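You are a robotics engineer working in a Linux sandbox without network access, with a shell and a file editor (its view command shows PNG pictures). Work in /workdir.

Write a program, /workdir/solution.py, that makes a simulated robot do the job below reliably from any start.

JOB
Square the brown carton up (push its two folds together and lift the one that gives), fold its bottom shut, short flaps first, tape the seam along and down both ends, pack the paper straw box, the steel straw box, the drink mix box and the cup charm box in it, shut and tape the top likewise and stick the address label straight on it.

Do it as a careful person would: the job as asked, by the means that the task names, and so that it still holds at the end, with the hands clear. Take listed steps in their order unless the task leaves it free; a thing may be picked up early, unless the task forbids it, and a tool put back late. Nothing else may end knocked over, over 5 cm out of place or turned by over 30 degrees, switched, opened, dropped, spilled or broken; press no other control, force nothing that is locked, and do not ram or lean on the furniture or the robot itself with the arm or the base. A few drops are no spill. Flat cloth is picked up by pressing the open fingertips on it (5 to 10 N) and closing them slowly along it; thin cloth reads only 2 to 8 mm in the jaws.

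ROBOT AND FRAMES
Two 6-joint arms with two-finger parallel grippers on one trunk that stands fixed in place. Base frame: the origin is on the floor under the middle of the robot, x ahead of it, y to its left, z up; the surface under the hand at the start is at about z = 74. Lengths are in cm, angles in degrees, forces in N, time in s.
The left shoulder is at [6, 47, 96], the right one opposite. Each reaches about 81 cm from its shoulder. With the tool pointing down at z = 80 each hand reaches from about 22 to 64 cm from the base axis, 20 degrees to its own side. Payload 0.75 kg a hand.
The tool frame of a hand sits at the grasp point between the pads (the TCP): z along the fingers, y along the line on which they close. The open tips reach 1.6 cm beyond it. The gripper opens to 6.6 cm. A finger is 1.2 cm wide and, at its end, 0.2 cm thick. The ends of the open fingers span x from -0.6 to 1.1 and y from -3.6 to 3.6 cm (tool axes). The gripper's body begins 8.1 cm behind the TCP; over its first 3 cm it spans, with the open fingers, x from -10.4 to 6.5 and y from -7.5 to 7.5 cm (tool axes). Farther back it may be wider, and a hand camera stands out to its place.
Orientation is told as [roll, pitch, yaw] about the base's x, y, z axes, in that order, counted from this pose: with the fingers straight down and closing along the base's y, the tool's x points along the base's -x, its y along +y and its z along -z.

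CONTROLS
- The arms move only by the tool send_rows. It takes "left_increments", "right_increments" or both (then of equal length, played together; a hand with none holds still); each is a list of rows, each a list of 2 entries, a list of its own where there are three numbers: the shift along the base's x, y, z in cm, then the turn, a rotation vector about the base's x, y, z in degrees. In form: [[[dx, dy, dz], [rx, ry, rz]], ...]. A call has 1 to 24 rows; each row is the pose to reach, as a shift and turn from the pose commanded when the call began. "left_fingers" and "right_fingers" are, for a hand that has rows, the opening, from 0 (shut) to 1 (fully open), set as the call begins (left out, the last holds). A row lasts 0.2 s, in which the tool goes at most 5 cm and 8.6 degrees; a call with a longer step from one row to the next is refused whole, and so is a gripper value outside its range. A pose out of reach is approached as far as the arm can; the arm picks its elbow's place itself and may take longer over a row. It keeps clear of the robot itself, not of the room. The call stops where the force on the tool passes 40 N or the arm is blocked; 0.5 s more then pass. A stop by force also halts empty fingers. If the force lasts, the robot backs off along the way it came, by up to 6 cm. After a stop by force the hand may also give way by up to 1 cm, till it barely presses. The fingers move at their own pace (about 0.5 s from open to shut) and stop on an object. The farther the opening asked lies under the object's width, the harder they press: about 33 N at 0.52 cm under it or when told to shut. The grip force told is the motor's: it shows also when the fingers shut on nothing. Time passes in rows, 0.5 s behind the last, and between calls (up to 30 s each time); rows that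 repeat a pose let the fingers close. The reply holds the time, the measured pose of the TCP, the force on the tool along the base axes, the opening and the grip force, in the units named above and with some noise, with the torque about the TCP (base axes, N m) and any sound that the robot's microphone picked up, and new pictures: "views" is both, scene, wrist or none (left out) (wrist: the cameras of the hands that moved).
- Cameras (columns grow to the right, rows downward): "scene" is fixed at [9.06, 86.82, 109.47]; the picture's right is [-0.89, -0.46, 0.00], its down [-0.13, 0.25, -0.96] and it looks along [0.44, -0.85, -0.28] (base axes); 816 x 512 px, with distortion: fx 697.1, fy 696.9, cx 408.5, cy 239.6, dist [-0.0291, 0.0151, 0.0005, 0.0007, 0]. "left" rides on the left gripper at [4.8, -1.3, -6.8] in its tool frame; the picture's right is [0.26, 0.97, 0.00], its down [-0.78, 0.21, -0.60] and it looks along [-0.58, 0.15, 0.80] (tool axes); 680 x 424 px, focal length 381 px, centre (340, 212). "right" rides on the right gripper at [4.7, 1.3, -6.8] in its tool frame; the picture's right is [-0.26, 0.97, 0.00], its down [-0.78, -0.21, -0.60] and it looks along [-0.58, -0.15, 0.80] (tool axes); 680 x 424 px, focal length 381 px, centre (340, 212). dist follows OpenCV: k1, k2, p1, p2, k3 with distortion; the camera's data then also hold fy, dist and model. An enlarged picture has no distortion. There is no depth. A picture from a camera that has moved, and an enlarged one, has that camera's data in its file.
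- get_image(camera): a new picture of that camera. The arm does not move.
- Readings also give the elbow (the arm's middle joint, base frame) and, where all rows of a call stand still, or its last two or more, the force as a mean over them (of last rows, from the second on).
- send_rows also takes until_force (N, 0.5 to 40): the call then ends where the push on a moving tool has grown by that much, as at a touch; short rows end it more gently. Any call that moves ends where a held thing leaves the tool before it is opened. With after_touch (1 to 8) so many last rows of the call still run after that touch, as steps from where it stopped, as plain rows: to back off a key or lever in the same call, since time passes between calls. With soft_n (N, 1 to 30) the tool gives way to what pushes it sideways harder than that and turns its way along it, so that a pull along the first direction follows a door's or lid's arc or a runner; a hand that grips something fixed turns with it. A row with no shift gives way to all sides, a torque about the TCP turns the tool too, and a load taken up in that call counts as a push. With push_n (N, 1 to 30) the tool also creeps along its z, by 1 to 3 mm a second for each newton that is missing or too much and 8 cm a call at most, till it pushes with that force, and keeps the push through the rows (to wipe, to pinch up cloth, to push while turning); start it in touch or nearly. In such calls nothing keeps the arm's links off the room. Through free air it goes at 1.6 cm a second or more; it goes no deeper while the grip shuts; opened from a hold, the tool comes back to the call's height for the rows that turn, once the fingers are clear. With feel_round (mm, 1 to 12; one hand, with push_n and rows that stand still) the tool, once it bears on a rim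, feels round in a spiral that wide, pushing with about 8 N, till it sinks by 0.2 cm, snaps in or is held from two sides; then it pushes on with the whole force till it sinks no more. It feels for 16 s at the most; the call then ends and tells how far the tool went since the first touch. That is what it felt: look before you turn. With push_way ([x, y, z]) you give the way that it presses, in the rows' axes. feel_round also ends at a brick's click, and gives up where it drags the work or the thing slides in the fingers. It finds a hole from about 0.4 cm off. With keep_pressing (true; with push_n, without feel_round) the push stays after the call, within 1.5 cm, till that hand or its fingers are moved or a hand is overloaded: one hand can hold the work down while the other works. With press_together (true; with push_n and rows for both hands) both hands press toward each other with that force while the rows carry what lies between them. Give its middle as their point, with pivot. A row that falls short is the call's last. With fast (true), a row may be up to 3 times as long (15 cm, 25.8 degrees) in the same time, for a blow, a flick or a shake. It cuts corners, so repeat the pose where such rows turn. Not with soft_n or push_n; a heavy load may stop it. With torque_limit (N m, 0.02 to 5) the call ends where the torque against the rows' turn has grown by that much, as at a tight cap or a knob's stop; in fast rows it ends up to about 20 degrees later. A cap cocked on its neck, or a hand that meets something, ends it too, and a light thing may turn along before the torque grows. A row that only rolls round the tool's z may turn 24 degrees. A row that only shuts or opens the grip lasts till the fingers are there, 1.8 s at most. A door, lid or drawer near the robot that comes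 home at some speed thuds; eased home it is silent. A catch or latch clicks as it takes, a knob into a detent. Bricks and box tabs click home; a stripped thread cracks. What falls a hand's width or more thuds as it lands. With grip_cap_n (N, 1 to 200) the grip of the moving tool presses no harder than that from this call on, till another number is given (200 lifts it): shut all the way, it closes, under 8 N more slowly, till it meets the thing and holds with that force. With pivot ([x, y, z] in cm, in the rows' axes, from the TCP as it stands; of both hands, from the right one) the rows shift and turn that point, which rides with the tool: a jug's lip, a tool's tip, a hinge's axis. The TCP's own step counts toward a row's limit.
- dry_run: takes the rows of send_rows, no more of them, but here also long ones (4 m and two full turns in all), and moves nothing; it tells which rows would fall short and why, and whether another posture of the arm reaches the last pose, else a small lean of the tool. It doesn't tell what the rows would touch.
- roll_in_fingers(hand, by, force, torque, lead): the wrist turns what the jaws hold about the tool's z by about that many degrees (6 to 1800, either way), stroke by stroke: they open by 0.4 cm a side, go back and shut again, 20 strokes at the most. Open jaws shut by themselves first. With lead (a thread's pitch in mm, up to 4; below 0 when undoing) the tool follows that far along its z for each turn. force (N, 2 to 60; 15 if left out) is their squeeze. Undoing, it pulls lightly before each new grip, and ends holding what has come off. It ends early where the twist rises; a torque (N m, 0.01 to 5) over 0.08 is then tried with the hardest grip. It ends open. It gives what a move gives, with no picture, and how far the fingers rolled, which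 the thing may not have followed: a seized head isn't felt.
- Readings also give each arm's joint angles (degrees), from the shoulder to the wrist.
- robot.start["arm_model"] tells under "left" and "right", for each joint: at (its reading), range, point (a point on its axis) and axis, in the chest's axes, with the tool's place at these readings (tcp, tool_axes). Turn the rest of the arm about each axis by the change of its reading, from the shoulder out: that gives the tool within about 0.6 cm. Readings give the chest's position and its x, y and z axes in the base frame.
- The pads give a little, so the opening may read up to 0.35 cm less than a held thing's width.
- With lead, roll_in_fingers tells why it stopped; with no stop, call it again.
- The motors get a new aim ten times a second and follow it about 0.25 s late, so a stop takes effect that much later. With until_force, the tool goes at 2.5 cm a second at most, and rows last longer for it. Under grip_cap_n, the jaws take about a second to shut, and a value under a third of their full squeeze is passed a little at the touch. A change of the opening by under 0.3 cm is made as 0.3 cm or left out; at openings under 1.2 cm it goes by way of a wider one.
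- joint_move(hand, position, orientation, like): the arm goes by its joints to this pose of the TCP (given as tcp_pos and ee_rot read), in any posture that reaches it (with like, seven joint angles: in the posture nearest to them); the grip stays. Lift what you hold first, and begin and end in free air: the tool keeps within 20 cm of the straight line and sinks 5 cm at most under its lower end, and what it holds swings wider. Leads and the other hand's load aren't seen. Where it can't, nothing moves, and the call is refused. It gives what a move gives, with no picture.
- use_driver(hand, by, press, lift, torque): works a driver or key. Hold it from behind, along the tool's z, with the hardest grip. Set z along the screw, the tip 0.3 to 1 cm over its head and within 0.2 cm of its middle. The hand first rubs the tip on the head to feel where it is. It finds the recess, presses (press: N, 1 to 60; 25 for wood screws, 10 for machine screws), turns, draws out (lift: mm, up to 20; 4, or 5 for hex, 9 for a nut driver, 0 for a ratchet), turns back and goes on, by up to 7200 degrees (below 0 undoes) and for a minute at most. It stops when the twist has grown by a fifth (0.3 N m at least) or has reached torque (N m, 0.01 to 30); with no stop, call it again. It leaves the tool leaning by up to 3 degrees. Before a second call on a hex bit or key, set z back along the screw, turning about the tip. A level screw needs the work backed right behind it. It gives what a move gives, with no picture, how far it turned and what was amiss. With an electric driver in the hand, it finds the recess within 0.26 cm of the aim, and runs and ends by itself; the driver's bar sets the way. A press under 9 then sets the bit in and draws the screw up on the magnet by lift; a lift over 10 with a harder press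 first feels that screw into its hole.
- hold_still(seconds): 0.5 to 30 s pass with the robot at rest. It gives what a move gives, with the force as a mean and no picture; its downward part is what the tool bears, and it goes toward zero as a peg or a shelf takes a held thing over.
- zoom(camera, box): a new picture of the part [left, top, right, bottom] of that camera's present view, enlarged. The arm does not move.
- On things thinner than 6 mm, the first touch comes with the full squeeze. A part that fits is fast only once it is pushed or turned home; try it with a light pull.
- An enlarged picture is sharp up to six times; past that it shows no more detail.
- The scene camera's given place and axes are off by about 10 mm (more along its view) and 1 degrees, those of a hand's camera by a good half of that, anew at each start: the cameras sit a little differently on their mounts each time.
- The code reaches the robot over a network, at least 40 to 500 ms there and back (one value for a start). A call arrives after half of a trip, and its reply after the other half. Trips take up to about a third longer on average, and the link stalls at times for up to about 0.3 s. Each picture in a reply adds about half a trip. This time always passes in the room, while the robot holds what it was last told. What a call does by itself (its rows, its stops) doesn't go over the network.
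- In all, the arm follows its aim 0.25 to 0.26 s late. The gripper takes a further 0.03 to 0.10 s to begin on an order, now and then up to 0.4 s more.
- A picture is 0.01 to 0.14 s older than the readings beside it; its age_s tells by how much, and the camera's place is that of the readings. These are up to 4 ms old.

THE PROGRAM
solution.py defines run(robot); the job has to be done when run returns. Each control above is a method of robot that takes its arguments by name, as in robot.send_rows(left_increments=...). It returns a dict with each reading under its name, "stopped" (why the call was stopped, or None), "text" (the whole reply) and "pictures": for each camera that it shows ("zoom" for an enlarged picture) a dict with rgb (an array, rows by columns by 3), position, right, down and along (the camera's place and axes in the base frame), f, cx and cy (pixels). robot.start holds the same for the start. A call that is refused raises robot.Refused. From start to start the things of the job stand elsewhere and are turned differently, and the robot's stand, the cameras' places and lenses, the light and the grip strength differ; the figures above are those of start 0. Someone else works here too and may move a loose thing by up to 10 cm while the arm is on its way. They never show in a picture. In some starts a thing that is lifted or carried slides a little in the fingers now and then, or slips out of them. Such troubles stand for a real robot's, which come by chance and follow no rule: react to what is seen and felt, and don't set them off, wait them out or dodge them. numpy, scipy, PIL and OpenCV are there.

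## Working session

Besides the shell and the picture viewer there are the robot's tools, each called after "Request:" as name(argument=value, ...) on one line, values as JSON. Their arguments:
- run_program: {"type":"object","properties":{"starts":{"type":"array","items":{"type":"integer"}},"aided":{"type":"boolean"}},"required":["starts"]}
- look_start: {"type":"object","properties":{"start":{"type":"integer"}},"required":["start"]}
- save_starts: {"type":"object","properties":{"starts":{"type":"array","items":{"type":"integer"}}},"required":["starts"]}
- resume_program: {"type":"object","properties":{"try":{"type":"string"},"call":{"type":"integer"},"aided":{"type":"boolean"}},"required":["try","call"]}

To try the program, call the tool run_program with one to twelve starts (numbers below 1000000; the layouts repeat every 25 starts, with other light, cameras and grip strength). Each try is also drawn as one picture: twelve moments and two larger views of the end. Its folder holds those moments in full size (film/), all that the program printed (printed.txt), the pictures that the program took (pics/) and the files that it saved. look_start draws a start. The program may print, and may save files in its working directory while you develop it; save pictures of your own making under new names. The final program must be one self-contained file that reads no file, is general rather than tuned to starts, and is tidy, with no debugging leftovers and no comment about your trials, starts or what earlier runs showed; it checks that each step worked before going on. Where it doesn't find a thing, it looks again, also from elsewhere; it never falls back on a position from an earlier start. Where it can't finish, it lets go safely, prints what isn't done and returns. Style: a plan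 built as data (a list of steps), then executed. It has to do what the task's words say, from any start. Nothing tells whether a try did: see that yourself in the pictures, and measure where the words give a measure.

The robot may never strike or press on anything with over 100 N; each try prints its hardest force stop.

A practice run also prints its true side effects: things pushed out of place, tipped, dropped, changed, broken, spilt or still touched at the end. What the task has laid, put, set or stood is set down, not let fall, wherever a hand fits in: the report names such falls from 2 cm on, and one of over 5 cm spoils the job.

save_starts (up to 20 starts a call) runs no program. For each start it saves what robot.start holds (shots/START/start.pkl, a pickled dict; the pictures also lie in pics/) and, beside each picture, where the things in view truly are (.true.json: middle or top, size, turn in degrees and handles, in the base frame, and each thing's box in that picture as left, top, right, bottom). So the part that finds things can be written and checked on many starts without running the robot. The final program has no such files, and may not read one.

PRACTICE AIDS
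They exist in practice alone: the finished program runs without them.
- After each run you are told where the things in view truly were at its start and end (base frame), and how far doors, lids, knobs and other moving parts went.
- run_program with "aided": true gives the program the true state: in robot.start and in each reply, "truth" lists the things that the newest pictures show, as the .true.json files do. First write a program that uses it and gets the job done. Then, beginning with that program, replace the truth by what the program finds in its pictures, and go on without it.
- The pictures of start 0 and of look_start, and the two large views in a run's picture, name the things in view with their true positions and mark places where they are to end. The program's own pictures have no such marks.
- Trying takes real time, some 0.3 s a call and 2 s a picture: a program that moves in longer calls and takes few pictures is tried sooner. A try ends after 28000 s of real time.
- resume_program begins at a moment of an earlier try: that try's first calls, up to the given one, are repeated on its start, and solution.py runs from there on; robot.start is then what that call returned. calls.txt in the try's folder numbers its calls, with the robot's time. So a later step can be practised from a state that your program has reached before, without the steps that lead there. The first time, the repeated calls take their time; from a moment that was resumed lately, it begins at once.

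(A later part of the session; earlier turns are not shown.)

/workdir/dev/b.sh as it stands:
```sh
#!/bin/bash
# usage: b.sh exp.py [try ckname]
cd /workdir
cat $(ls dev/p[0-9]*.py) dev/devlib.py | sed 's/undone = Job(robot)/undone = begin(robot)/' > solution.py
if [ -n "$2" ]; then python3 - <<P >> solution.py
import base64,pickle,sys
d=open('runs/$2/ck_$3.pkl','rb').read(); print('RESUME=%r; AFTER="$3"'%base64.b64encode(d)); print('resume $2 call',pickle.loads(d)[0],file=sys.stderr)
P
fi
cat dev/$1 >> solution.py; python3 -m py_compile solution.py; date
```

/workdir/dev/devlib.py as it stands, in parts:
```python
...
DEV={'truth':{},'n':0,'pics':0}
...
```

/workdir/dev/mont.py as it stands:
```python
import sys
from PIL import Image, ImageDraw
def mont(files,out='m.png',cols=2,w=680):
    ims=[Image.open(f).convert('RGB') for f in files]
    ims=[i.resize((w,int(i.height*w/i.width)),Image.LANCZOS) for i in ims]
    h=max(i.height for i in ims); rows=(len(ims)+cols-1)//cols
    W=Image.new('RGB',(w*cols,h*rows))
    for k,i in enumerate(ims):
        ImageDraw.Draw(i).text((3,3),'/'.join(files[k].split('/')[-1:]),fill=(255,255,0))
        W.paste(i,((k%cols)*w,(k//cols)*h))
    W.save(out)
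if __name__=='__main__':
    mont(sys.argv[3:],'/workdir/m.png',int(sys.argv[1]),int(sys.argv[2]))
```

```bash
cd /workdir && cat > dev/e1.py <<'E'
DEV['quiet']=0.; DEV['gsee']=1; DEV['stop_at']='turn it'
def hook(j,name,args):
    if name=='put_gun': raise SystemExit
DEV['hook']=hook
E
dev/b.sh e1.py 104_start114 0254_tape_seam
```

```text
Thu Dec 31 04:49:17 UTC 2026
```

Request:
resume_program(try="104_start114", call=254, aided=true)

```text
start 114: the program ran to its end; ended at 630 s after 71 calls; force stops 0; side effects: parcel gun is still touched; picture: runs/105_start114/film.png
truly, at the start (base frame, cm): brown carton middle [42.7, 4.5, 74.2], turned -95.0 degrees; paper straw box middle [44.3, 45.8, 76.0], turned -13.0 degrees; brown carton inside top [38.5, 4.8, 81.3], turned -95.0 degrees; steel straw box middle [42.7, 38.8, 75.6], turned -13.0 degrees; drink mix box middle [46.1, 30.5, 76.2], turned -13.0 degrees; cup charm box middle [36.0, 32.7, 75.9], turned -13.0 degrees; address label middle [54.4, -27.0, 81.5], turned -90.0 degrees; brown carton back bottom flap middle [33.1, -8.7, 75.1], turned to 0.0 degrees (shut 90.0, open 0.0); brown carton back wall middle [41.4, -9.5, 75.1], turned to 178.0 degrees (shut 90.0, open 0.0); brown carton right bottom flap middle [33.1, -12.3, 74.4], turned to -0.0 degrees (shut 90.0, open 0.0); brown carton front bottom flap middle [34.3, 5.2, 74.2], turned to 0.0 degrees (shut 90.0, open 0.0); brown carton right wall middle [41.1, -13.0, 74.4], turned to 2.0 degrees (shut 90.0, open 0.0); brown carton left bottom flap middle [35.0, 8.7, 74.8], turned to 0.0 degrees (shut 90.0, open 0.0); brown carton left wall middle [43.0, 8.0, 74.8], turned to 2.0 degrees (shut 90.0, open 0.0); brown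 carton back top flap middle [49.8, -10.2, 75.1], turned to 0.0 degrees (shut 90.0, open 0.0); brown carton right top flap middle [49.1, -13.7, 74.4], turned to -0.0 degrees (shut 90.0, open 0.0)
truly, at the end (base frame, cm): brown carton middle [32.1, -17.5, 85.9], turned -88.0 degrees; paper straw box middle [44.3, 45.8, 76.0], turned -13.0 degrees; brown carton inside top [39.3, -17.2, 90.1], turned -88.0 degrees; steel straw box middle [42.7, 38.8, 75.6], turned -13.0 degrees; drink mix box middle [44.2, 32.8, 76.2], turned -12.0 degrees; cup charm box middle [36.0, 32.7, 75.9], turned -13.0 degrees; address label middle [54.4, -27.0, 81.5], turned -90.0 degrees; brown carton front bottom flap middle [35.7, -17.4, 90.7], turned to 90.3 degrees (shut 90.0, open 0.0); brown carton left bottom flap middle [39.0, -10.1, 90.3], turned to 90.0 degrees (shut 90.0, open 0.0); red tape gun middle [38.5, -37.5, 113.1], turned 94.0 degrees; brown carton back bottom flap middle [42.9, -17.1, 90.7], turned to 90.2 degrees (shut 90.0, open 0.0); brown carton left wall middle [38.9, -6.5, 85.9], turned to 89.9 degrees (shut 90.0, open 0.0); brown carton right bottom flap middle [39.6, -24.3, 90.3], turned to 90.0 degrees (shut 90.0, open 0.0); brown carton back wall middle [46.5, -16.9, 85.9], turned to 90.1 degrees (shut 90.0, open 0.0); brown carton front top flap middle [32.2, -17.5, 77.5], turned to 1.3 degrees (shut 90.0, open 0.0); brown carton right wall middle [39.7, -27.9, 85.9], turned to 89.9 degrees (shut 90.0, open 0.0)
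truly, parts that move: brown carton back bottom flap turns from 90 (shut) to 0 (open) degrees: 0 at the start, -1.2 to 90.3 on the way, 90.2 at the end; brown carton back wall turns from 90 (shut) to 0 (open) degrees: 178 at the start, 45 to 178 on the way, 90.1 at the end; brown carton right bottom flap turns from 90 (shut) to 0 (open) degrees: -0 at the start, -0.1 to 133.3 on the way, 90 at the end; brown carton front bottom flap turns from 90 (shut) to 0 (open) degrees: 0 at the start, -0.3 to 90.4 on the way, 90.3 at the end; brown carton right wall turns from 90 (shut) to 0 (open) degrees: 2 at the start, 2 to 135 on the way, 89.9 at the end; brown carton left bottom flap turns from 90 (shut) to 0 (open) degrees: 0 at the start, 0 to 133.7 on the way, 90 at the end; brown carton left wall turns from 90 (shut) to 0 (open) degrees: 2 at the start, 2 to 92.6 on the way, 89.9 at the end; brown carton back top flap turns from 90 (shut) to 0 (open) degrees: 0 at the start, -1.6 to 0.7 on the way, -1.2 at the end
3] steer=3.1 g=2.28 m=52 c=[-0.5  0.2] f=[90, 90, 2, 0]
  gun (4, 5.0, 10) d=0.7  rip #299 hold=[-10.   -1.8  -1.2] b=108.9 flex=-6 roller true=[0.1 7.4 6.3] est=[0.7 4.1 5.6] steer=4.0 g=2.28 m=56 c=[-0.5  0.2] f=[90, 90, 2, 0]
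  gun (0, 5.0, 10) d=0.6  rip, rip #301 hold=[-10.   -1.8  -1.1] b=108.7 flex=-5 roller true=[-0.4  2.4  6.3] est=[ 0.2 -0.8  5.4] steer=3.1 g=2.28 m=57 c=[-0.5  0.2] f=[90, 90, 2, 0]
  gun (-4, 5.0, 10) d=0.4  rip, rip #303 hold=[-10.1  -1.9  -1.1] b=108.8 flex=-5 roller true=[-0.6 -2.4  6.2] est=[ 0.  -5.6  5.1] steer=2.9 g=2.28 m=54 c=[-0.5  0.2] f=[90, 90, 2, 0]
  gun (-7, 5.0, 10) d=0.2  rip #305 hold=[-10.1  -1.8  -1.1] b=108.9 flex=-5 roller true=[-0.6 -5.7  6.3] est=[ 0.  -8.8  5.1] steer=2.8 g=2.28 m=49 c=[-0.5  0.2] f=[90, 90, 2, 0]
  gun (-10.4, 5.0, 10) d=0.3  rip #307 hold=[-10.1  -1.8  -1.1] b=108.5 flex=-5 roller true=[-0.5 -8.8  6.2] est=[  0.1 -11.9   5. ] steer=2.8 g=2.28 m=45 c=[-0.5  0.2] f=[90, 90, 2, 0]
  gun (-10.4, 5.0, 0) d=0.0  rip #309 hold=[-10.3  -2.   -1.1] b=108.6 flex=1 roller true=[-0.3 -8.8  7.5] est=[ 0.3 -9.8  7.7] steer=2.3 g=2.16 m=41 c=[-0.4  0.2] f=[90, 90, 2, 0]
  gun (-10.9, 5.0, 0) d=0.0  #311 hold=[-10.4  -2.   -1.2] b=108.7 flex=1 roller true=[ -0.7 -11.4   8. ] est=[ -0.2 -12.4   8.1] steer=2.7 g=2.16 m=33 c=[-0.4  0.2] f=[90, 90, 2, 0]
  gun (-10.9, 2.7, 0) d=0.0  #313 hold=[-10.3  -2.   -1.2] b=108.8 flex=1 roller true=[ -0.5 -12.8   3.4] est=[  0.1 -13.6   3.5] steer=2.6 g=2.16 m=35 c=[-0.4  0.2] f=[90, 90, 2, 0]
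  gun (-10.9, 3, 0) d=0.0  #315 hold=[-10.3  -1.9  -1.2] b=108.8 flex=3 roller true=[ -0.4 -12.3   3.1] est=[  0.1 -12.8   3.5] steer=2.0 g=2.16 m=35 c=[-0.4  0.2] f=[90, 90, 2, 0]
  gun (-10.9, 3.3, 7) d=-0.6  rip #317 hold=[-10.2  -2.   -1.1] b=108.9 flex=7 roller true=[ -1.4 -12.1   3. ] est=[ -0.2 -11.2   4.7] steer=-0.1 g=2.3 m=35 c=[-0.2  0.4] f=[90, 90, 2, 0]
  gun (-10.9, 3.3, 7) d=-0.8  #319 hold=[-10.2  -2.1  -1.1] b=108.9 flex=7 roller true=[ -1.8 -12.2   3.4] est=[ -0.4 -11.2   5.2] steer=-0.1 g=2.3 m=34 c=[-0.2  0.4] f=[90, 90, 2, 0]
  gun (-10.9, 1.2, 7) d=-0.8  #321 hold=[-10.2  -2.1  -1.1] b=108.4 flex=7 roller true=[ -1.3 -12.2   1.7] est=[ -0.1 -11.2   3.5] steer=-0.7 g=2.28 m=36 c=[-0.2  0.4] f=[90, 90, 2, 0]
  gun (-10.9, -0.8, 7) d=-0.8  #323 hold=[-10.3  -2.   -1. ] b=108.4 flex=7 roller true=[ -1.3 -12.2  -0.3] est=[ -0.  -11.2   1.6] steer=-0.7 g=2.28 m=38 c=[-0.2  0.5] f=[90, 90, 2, 0]
   >> #324 heard: snap
  heard heard: snap
== put_gun #325 cpu=5
```

```bash
cd /workdir && grep "gun (" runs/105_start114/printed.txt | cut -c1-200 | head -14; grep "^hold" runs/105_start114/printed.txt; for s in 101 105 115; do n=$(grep -m1 "== tape_seam" runs/104_start$s/log.txt | sed 's/.*#\([0-9]*\).*/\1/'); echo $s $n; awk -v n=$n '$1>=n+16 && $1<=n+46' runs/104_start$s/trace.txt | awk '{ $3=""; $4=""; print}' | cut -c1-130 | grep -v settle; done | head -34
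```

```text
  gun (10.9, 0.2, 0) d=0.0  #275 hold=[-9.6 -1.9 -1.3] b=106.2 flex=2 roller true=[ 0.9 13.5  0. ] est=[ 0.3 13.3  0.1] steer=0.4 g=2.16 m=39 c=[-0.4  0.2] f=[90, 90, 2, 0]
  gun (10.9, 0.2, 0) d=0.0  #277 hold=[-9.5 -1.9 -1.2] b=106.2 flex=2 roller true=[ 0.6 12.9  0.2] est=[ 0.  12.7  0.3] steer=0.5 g=2.16 m=41 c=[-0.4  0.2] f=[90, 90, 2, 0]
  gun (10.9, 0.2, 7) d=0.6  rip #279 hold=[-9.4 -1.8 -1.2] b=106.4 flex=-6 roller true=[-0.1 12.1  0.5] est=[-0.6  8.8  0.6] steer=2.4 g=2.28 m=32 c=[-0.5  0.2] f=[90, 90, 2, 0]
  gun (10.9, 0.2, 7) d=0.7  #281 hold=[-9.5 -1.8 -1.1] b=106.3 flex=-5 roller true=[-0.  12.   0.2] est=[-0.5  8.8  0.4] steer=2.7 g=2.28 m=33 c=[-0.5  0.2] f=[90, 90, 2, 0]
  gun (10.9, 2.3, 7) d=0.7  rip #283 hold=[-9.5 -1.8 -1.1] b=106.1 flex=-6 roller true=[ 0.5 12.2  2.5] est=[-0.1  8.8  2.6] steer=1.5 g=2.28 m=27 c=[-0.5  0.2] f=[90, 90, 2, 0]
  gun (10.9, 4.4, 7) d=0.7  rip #285 hold=[-9.5 -1.8 -1.2] b=106.1 flex=-6 roller true=[ 0.4 12.   4.4] est=[-0.2  8.8  4.4] steer=2.4 g=2.28 m=25 c=[-0.5  0.2] f=[90, 90, 2, 0]
  gun (10.9, 4.6, 0) d=0.0  #287 hold=[-10.1  -2.   -1.3] b=109.3 flex=1 roller true=[ 0.6 13.8  4.2] est=[ 1.1 13.1  4.7] steer=0.6 g=2.19 m=31 c=[-0.5  0.2] f=[90, 90, 2, 0]
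  gun (10.9, 5.0, 0) d=0.0  #289 hold=[-10.1  -2.   -1.4] b=109.6 flex=1 roller true=[-0.4 13.   6.4] est=[ 0.2 12.4  6.9] steer=1.6 g=2.16 m=33 c=[-0.5  0.2] f=[90, 90, 2, 0]
  gun (10, 5.0, 0) d=0.0  #291 hold=[-10.   -1.9  -1.3] b=109.4 flex=1 roller true=[-0.5 11.1  6.6] est=[ 0.  10.3  7.1] steer=3.0 g=2.16 m=42 c=[-0.5  0.2] f=[90, 90, 2, 0]
  gun (10, 5.0, 10) d=0.2  rip #293 hold=[-10.1  -1.9  -1.3] b=109.2 flex=-0 roller true=[-0.9 11.5  5.6] est=[-0.4 10.2  6. ] steer=1.7 g=2.16 m=44 c=[-0.5  0.2] f=[90, 90, 2, 0]
  gun (10, 5.0, 10) d=0.4  #295 hold=[-10.1  -2.   -1.2] b=109.0 flex=0 roller true=[-0.9 11.6  5.3] est=[-0.4 10.4  5.7] steer=1.6 g=2.16 m=44 c=[-0.5  0.2] f=[90, 90, 2, 0]
  gun (7, 5.0, 10) d=0.8  rip, rip #297 hold=[-10.1  -1.8  -1.2] b=109.0 flex=-5 roller true=[-1.2 11.1  5.8] est=[-0.7  7.8  5.3] steer=3.1 g=2.28 m=52 c=[-0.5  0.2] f=[90, 90, 2, 0]
  gun (4, 5.0, 10) d=0.7  rip #299 hold=[-10.   -1.8  -1.2] b=108.9 flex=-6 roller true=[0.1 7.4 6.3] est=[0.7 4.1 5.6] steer=4.0 g=2.28 m=56 c=[-0.5  0.2] f=[90, 90, 2, 0]
  gun (0, 5.0, 10) d=0.6  rip, rip #301 hold=[-10.   -1.8  -1.1] b=108.7 flex=-5 roller true=[-0.4  2.4  6.3] est=[ 0.2 -0.8  5.4] steer=3.1 g=2.28 m=57 c=[-0.5  0.2] f=[90, 90, 2, 0]
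hold #265 sup=0.59 numbers=[ -9.5  -1.4  -1.4  -1.3 106.8   1.6  -0.2   0.2   0.2   0.    0.2   0.2   0.1   0.2   0. ] score=1.29
101 241
257 send   | [ 32. -13.2 97.8] F[-3 7 -5] g0.0 | [ 37.9 -38.2 118.8] F[-1 2 -2] g2.27
258 send   | [ 31.9 -12.9 92.8] F[-1 5 20] g0.0 | [ 37.9 -38.2 118.8] F[ 0 1 -3] g2.27
259 send   | [ 32. -12.9 92.8] F[-1 4 20] g0.0 | [ 37.8 -4.4 110.7] F[2 0 1] g2.23
260 send   | [ 32. -12.9 92.8] F[-2 4 21] g0.0 | [ 37.8 -5.2 109.9] F[11 16 2] g2.2
261 send   | [ 32. -12.9 92.8] F[-2 3 20] g0.0 | [ 37.6 -5.8 109.9] F[10 16 2] g2.2
262 send   | [ 32. -12.9 92.8] F[-1 3 20] g0.0 | [ 37.3 -6.6 110. ] F[ -8 -9 -12] g2.23
263 send   | [ 32. -12.9 92.8] F[-1 5 21] g0.0 | [ 37.4 -7.1 109.6] F[ 9 20 2] g2.27
264 send   | [ 32. -12.9 92.8] F[-1 2 21] g0.0 | [ 37.4 -7.8 111.8] F[ 1 9 -10] g2.27 heard: rip
265 send   | [ 32. -12.9 92.8] F[-2 2 20] g0.0 | [ 37.8 -8.7 114. ] F[ 1 10 -9] g2.27 heard: rip
266 send   | [ 32. -12.9 92.8] F[ 0 3 20] g0.0 | [ 38.7 -6.8 114.5] F[10 13 3] g2.16
267 send   | [ 32. -12.9 92.8] F[-2 2 20] g0.0 | [ 37.8 -8. 116.5] F[ 7 12 2] g2.16
268 send   | [ 32. -12.9 92.8] F[-1 1 20] g0.0 | [ 37.7 -11.2 116.6] F[10 12 6] g2.16
269 send   | [ 32. -12.9 92.8] F[ 0 2 20] g0.0 | [ 37.5 -11.4 114.7] F[10 11 6] g2.16
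270 send   | [ 32. -12.9 92.8] F[ 0 1 20] g0.0 | [ 37.6 -11.1 114.2] F[-1 2 0] g2.16
271 send   | [ 32. -12.9 92.8] F[-1 2 20] g0.0 | [ 38. -15.9 113.9] F[ 6 10 4] g2.23 heard: rip
272 send   | [ 32. -12.9 92.8] F[-1 1 20] g0.0 | [ 38.4 -20.6 113.7] F[6 7 5] g2.27 heard: rip
273 send   | [ 32. -12.9 92.8] F[ 0 2 21] g0.0 | [ 37.9 -26.7 113.2] F[7 4 6] g2.27 heard: rip, rip
274 send   | [ 32. -12.9 92.8] F[-1 1 20] g0.0 | [ 38. -33.4 112.1] F[7 3 6] g2.27 heard: rip
275 send   | [ 32. -12.9 92.8] F[ 0 2 20] g0.0 | [ 37.8 -37.2 111.9] F[6 0 6] g2.27 heard: rip
276 send   | [ 32. -12.9 92.8] F[-1 2 21] g0.0 | [ 38. -40.5 111.9] F[-5 4 -1] g2.27 heard: rip
277 send   | [ 32. -12.9 92.8] F[-1 2 20] g0.0 | [ 38. -40.6 114.4] F[-5 3 -8] g2.16 heard: rip
278 send   | [ 32. -12.9 92.8] F[-2 1 20] g0.0 | [ 38. -46.4 112.8] F[ 1 2 -2] g2.16
279 send   | [ 32. -12.9 92.8] F[ 0 1 21] g0.0 | [ 38.1 -49. 107. ] F[ 0 0 -1] g2.16
280 send   | [ 32. -12.9 92.8] F[-2 2 20] g0.0 | [ 37.9 -48.5 106.5] F[ 5 -8 -2] g2.23 heard: rip
281 send   | [ 32.3 -12.8 92.8] F[-1 1 21] g0.0 | [ 37.7 -47.4 107.5] F[ 1 -4 1] g2.27
282 send   | [ 32.3 -12.8 92.8] F[ 0 1 19] g0.0 | [ 37.8 -46.6 107.5] F[-2 -2 -1] g2.27
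283 send   | [ 32.3 -12.8 92.8] F[ 0 0 20] g0.0 | [ 38.5 -45.7 105.7] F[ 0 -2 3] g2.16
284 send   | [ 32.3 -12.8 92.8] F[-1 0 22] g0.0 | [ 38.5 -44.8 103.9] F[ 0 -2 5] g2.2 heard: rip
285 send   | [ 32.3 -12.8 92.8] F[-1 1 22] g0.0 | [ 37.5 -45.3 121.3] F[ -3 0 -10] g2.16 heard: rip, snap
286 send   | [ 32.3 -13.1 98.8] F[-1 2 -6] g0.0 | [ 37.5 -45.4 121.4] F[-3 0 -8] g2.16
287 send   | [ 32.3 -13.1 99.1] F[ 0 0 -4] g0.0 | [ 58.5 -45. 102.3] F[1 0 1] g2.16
105 241
257 send   | [ 31.5 -13.1 97.6] F[-2 10 -1] g0.0 | [ 37.9 -37.6 118.3] F[-1 2 -3] g2.26
```

```bash
cd /workdir && for s in 103 110; do grep -n "snap, rip\|snap,rip" runs/104_start$s/trace.txt | head; done; n=$(grep -m1 "snap, rip" runs/104_start103/trace.txt | cut -d' ' -f1); awk -v n=$n '$1>=n-11 && $1<=n+4' runs/104_start103/trace.txt | cut -c1-170; grep -c "" /dev/null; for d in runs/104*; do echo $d $(grep -c snap $d/trace.txt) $(grep snap $d/trace.txt | awk '{print $1":"$3}' | tr '\n' ' '); done
```

```text
452:572 send stroke:1426 tack_seam:1453 | [ 39.8 -10.4  86.5] F[ 3 -3 17] g6.55 | [ 39.  -49.2  96.1] F[ 0 -7  1] g2.3 heard: rip, snap, rip
471:597 send stroke:1426 tape_seam:1474 | [ 32.9 -11.9  85.6] F[-1  4 22] g0.0 | [ 36.7  -6.5 103.3] F[ 7 18 -2] g2.28 heard: snap, rip
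472:598 send stroke:1426 tape_seam:1474 | [ 32.9 -12.   85.6] F[ 0  3 23] g0.0 | [ 37.2  -7.  105.5] F[ 2 11 -7] g2.28 heard: snap, rip
492:618 send stroke:1426 tape_seam:1474 | [ 32.9 -11.9  85.6] F[ 1 -2 24] g0.0 | [ 38.6 -49.4  96.3] F[ 1 -8  1] g2.57 heard: rip, snap, rip
479:608 send stroke:1426 tape_seam:1474 | [ 33.1 -11.5  85.2] F[ 1  0 22] g0.0 | [ 36.6  -7.8 105.2] F[ 1 10 -7] g2.28 heard: snap, rip
561 send stroke:1426 tack_seam:1453 | [ 39.8 -10.4  86.5] F[ 4 -6 15] g6.55 | [ 37.6 -32.  107.3] F[-5  1 -3] g2.21
562 send stroke:1426 tack_seam:1453 | [ 39.8 -10.4  86.5] F[ 3 -6 16] g6.55 | [ 38.1 -34.2 107.6] F[-6  2 -4] g2.21 heard: rip
563 send stroke:1426 tack_seam:1453 | [ 39.8 -10.4  86.5] F[ 3 -6 15] g6.55 | [ 38.6 -38.  107. ] F[0 2 6] g2.23 heard: rip
564 send stroke:1426 tack_seam:1453 | [ 39.8 -10.4  86.5] F[ 3 -5 14] g6.55 | [ 38.6 -41.9 106.4] F[-3  1 -3] g2.23 heard: rip
565 send stroke:1426 tack_seam:1453 | [ 39.8 -10.4  86.5] F[ 3 -5 15] g6.55 | [ 38.8 -41.6 108. ] F[-1  3 -2] g2.23
566 send stroke:1426 tack_seam:1453 | [ 39.8 -10.4  86.5] F[ 2 -5 16] g6.55 | [ 38.8 -47.6 106.2] F[-4  3 -4] g2.23
567 send stroke:1426 tack_seam:1453 | [ 39.8 -10.4  86.5] F[ 2 -5 15] g6.55 | [ 38.8 -50.3 100.2] F[1 1 0] g2.23
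568 send stroke:1426 tack_seam:1453 | [ 39.8 -10.4  86.5] F[ 4 -5 14] g6.55 | [ 38.8 -49.6  99.8] F[ 0 -2  1] g2.23
569 send stroke:1426 tack_seam:1453 | [ 39.8 -10.4  86.5] F[ 3 -4 17] g6.55 | [ 38.6 -48.8 100.1] F[ 2 -7 -3] g2.3 heard: rip
570 send stroke:1426 tack_seam:1453 | [ 39.8 -10.4  86.5] F[ 3 -5 17] g6.55 | [ 39.  -49.  100.2] F[-7 -1 -4] g2.3
571 send stroke:1426 tack_seam:1453 | [ 39.8 -10.4  86.5] F[ 3 -3 16] g6.55 | [ 39.  -49.   98.1] F[-1 -6  1] g2.3 heard: rip
572 send stroke:1426 tack_seam:1453 | [ 39.8 -10.4  86.5] F[ 3 -3 17] g6.55 | [ 39.  -49.2  96.1] F[ 0 -7  1] g2.3 heard: rip, snap, rip
573 send tear_off:1434 tack_seam:1454 | [ 39.8 -10.4  86.5] F[ 2 -4 16] g6.55 | [ 38.2 -46.2 115.2] F[ 0 -1 -8] g2.28 heard: snap
574 send tack_seam:1455 <module>:74 | [ 39.7 -10.   93.8] F[-1  0 -6] g6.6 | [ 38.2 -46.2 115.3] F[ 1 -2 -9] g2.28
575 send travel:371 look:820 | [ 24.8   1.3 110.8] F[ 2 -7  0] g6.6 | [ 38.2 -46.1 115.4] F[ 0 -1 -9] g2.28
0
runs/104_start101 7 238:tear_off:1434 285:tear_off:1434 569:stroke:1426 570:tear_off:1434 593:stroke:1426 615:stroke:1426 616:tear_off:1434
runs/104_start102 5 244:tear_off:1434 289:tear_off:1434 649:stroke:1426 650:tear_off:1434 697:tear_off:1434
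runs/104_start103 8 248:tear_off:1434 295:tear_off:1434 572:stroke:1426 573:tear_off:1434 597:stroke:1426 598:stroke:1426 618:stroke:1426 619:tear_off:1434
runs/104_start104 2 249:tear_off:1434 295:tear_off:1434
runs/104_start105 5 238:tear_off:1434 285:tear_off:1434 565:stroke:1426 566:tear_off:1434 612:tear_off:1434
runs/104_start107 7 233:tear_off:1434 278:tear_off:1434 563:stroke:1426 564:tear_off:1434 589:stroke:1426 610:stroke:1426 611:tear_off:1434
runs/104_start108 5 238:tear_off:1434 284:tear_off:1434 601:stroke:1426 602:tear_off:1434 647:tear_off:1434
runs/104_start110 5 242:tear_off:1434 288:tear_off:1434 584:tear_off:1434 608:stroke:1426 629:tear_off:1434
runs/104_start111 5 236:tear_off:1434 283:tear_off:1434 574:stroke:1426 575:tear_off:1434 622:tear_off:1434
runs/104_start113 6 239:tear_off:1434 286:tear_off:1434 558:stroke:1426 559:tear_off:1434 605:stroke:1426 606:tear_off:1434
runs/104_start114 2 251:tear_off:1434 288:stroke:1426
runs/104_start115 2 256:tear_off:1434 303:tear_off:1434
```

```bash
cd /workdir && ls runs/104_start103/t*.png runs/104_start107/t*.png; awk '$1>=592 && $1<=604' runs/104_start103/trace.txt | cut -c1-170; grep "^hold" runs/104_start103/log.txt; python3 dev/mont.py 2 1360 $(ls runs/104_start103/t*.png | tail -2) $(ls runs/104_start107/t*.png | tail -2)
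```

```text
runs/104_start103/t311.png
runs/104_start103/t313.png
runs/104_start103/t636.png
runs/104_start103/t638.png
runs/104_start107/t294.png
runs/104_start107/t296.png
runs/104_start107/t628.png
runs/104_start107/t630.png
592 send tape_seam:1471 <module>:74 | [ 32.9 -11.9  85.6] F[-1  7 22] g0.0 | [ 38.2 -38.4 112.7] F[-1  1 -3] g2.28
593 send tape_seam:1472 <module>:74 | [ 32.9 -11.9  85.6] F[-2  5 23] g0.0 | [ 37.6  -4.1 104.4] F[1 0 1] g2.26
594 send stroke:1426 tape_seam:1474 | [ 32.9 -11.9  85.6] F[-1  5 24] g0.0 | [ 37.5  -4.9 103.7] F[ 8 15 -2] g2.26
595 send stroke:1426 tape_seam:1474 | [ 32.9 -11.9  85.6] F[-1  4 23] g0.0 | [ 37.4  -5.6 103.7] F[ 7 14 -2] g2.26
596 send stroke:1426 tape_seam:1474 | [ 32.9 -11.9  85.6] F[ 0  3 23] g0.0 | [ 36.8  -6.2 103.4] F[-6 -8 -8] g2.28 heard: rip
597 send stroke:1426 tape_seam:1474 | [ 32.9 -11.9  85.6] F[-1  4 22] g0.0 | [ 36.7  -6.5 103.3] F[ 7 18 -2] g2.28 heard: snap, rip
598 send stroke:1426 tape_seam:1474 | [ 32.9 -12.   85.6] F[ 0  3 23] g0.0 | [ 37.2  -7.  105.5] F[ 2 11 -7] g2.28 heard: snap, rip
599 send stroke:1426 tape_seam:1474 | [ 32.9 -12.   85.6] F[  2 -11  24] g0.0 | [ 37.3  -7.8 107.6] F[ 0 10 -8] g2.28 heard: rip
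600 send stroke:1426 tape_seam:1474 | [ 32.9 -11.9  85.6] F[ 3 -9 24] g0.0 | [ 37.9  -6.4 108.2] F[ 8 13  1] g2.16
601 send stroke:1426 tape_seam:1474 | [ 32.9 -11.9  85.6] F[ 2 -8 24] g0.0 | [ 37.3  -7.7 110.4] F[ 9 13  0] g2.16
602 send stroke:1426 tape_seam:1474 | [ 32.9 -11.9  85.6] F[ 3 -8 23] g0.0 | [ 37.1 -10.9 110.5] F[ 8 11  1] g2.16
603 send stroke:1426 tape_seam:1474 | [ 32.9 -11.9  85.6] F[ 2 -8 23] g0.0 | [ 36.8 -11.3 109.3] F[4 5 2] g2.16
604 send stroke:1426 tape_seam:1474 | [ 32.9 -11.9  85.6] F[ 2 -8 25] g0.0 | [ 37.1 -10.7 108.6] F[-7 -4 -8] g2.16
hold #224 sup=0.69 numbers=[-10.3  -1.6  -1.3  -0.8 116.8   0.1  -0.1   0.2   0.1   0.1  -0.    0.1   0.2   0.2   0. ] score=1.26
hold #262 sup=0.68 numbers=[ -9.9  -1.3  -1.4  -2.4 117.    3.   -0.1  -0.    0.2   0.2   0.1   0.2   0.3   0.1   0.2] score=1.2
hold #550 sup=0.67 numbers=[ -9.9  -1.7  -1.1  -0.3 115.4   0.3   0.    0.   -0.1   0.1   0.2   0.1   0.2   0.2  -0. ] score=1.19
hold #587 sup=0.66 numbers=[ -9.8  -1.3  -1.2  -2.1 114.8   2.   -0.2   0.2   0.3   0.1   0.2   0.3   0.2   0.5   0.2] score=1.21
```

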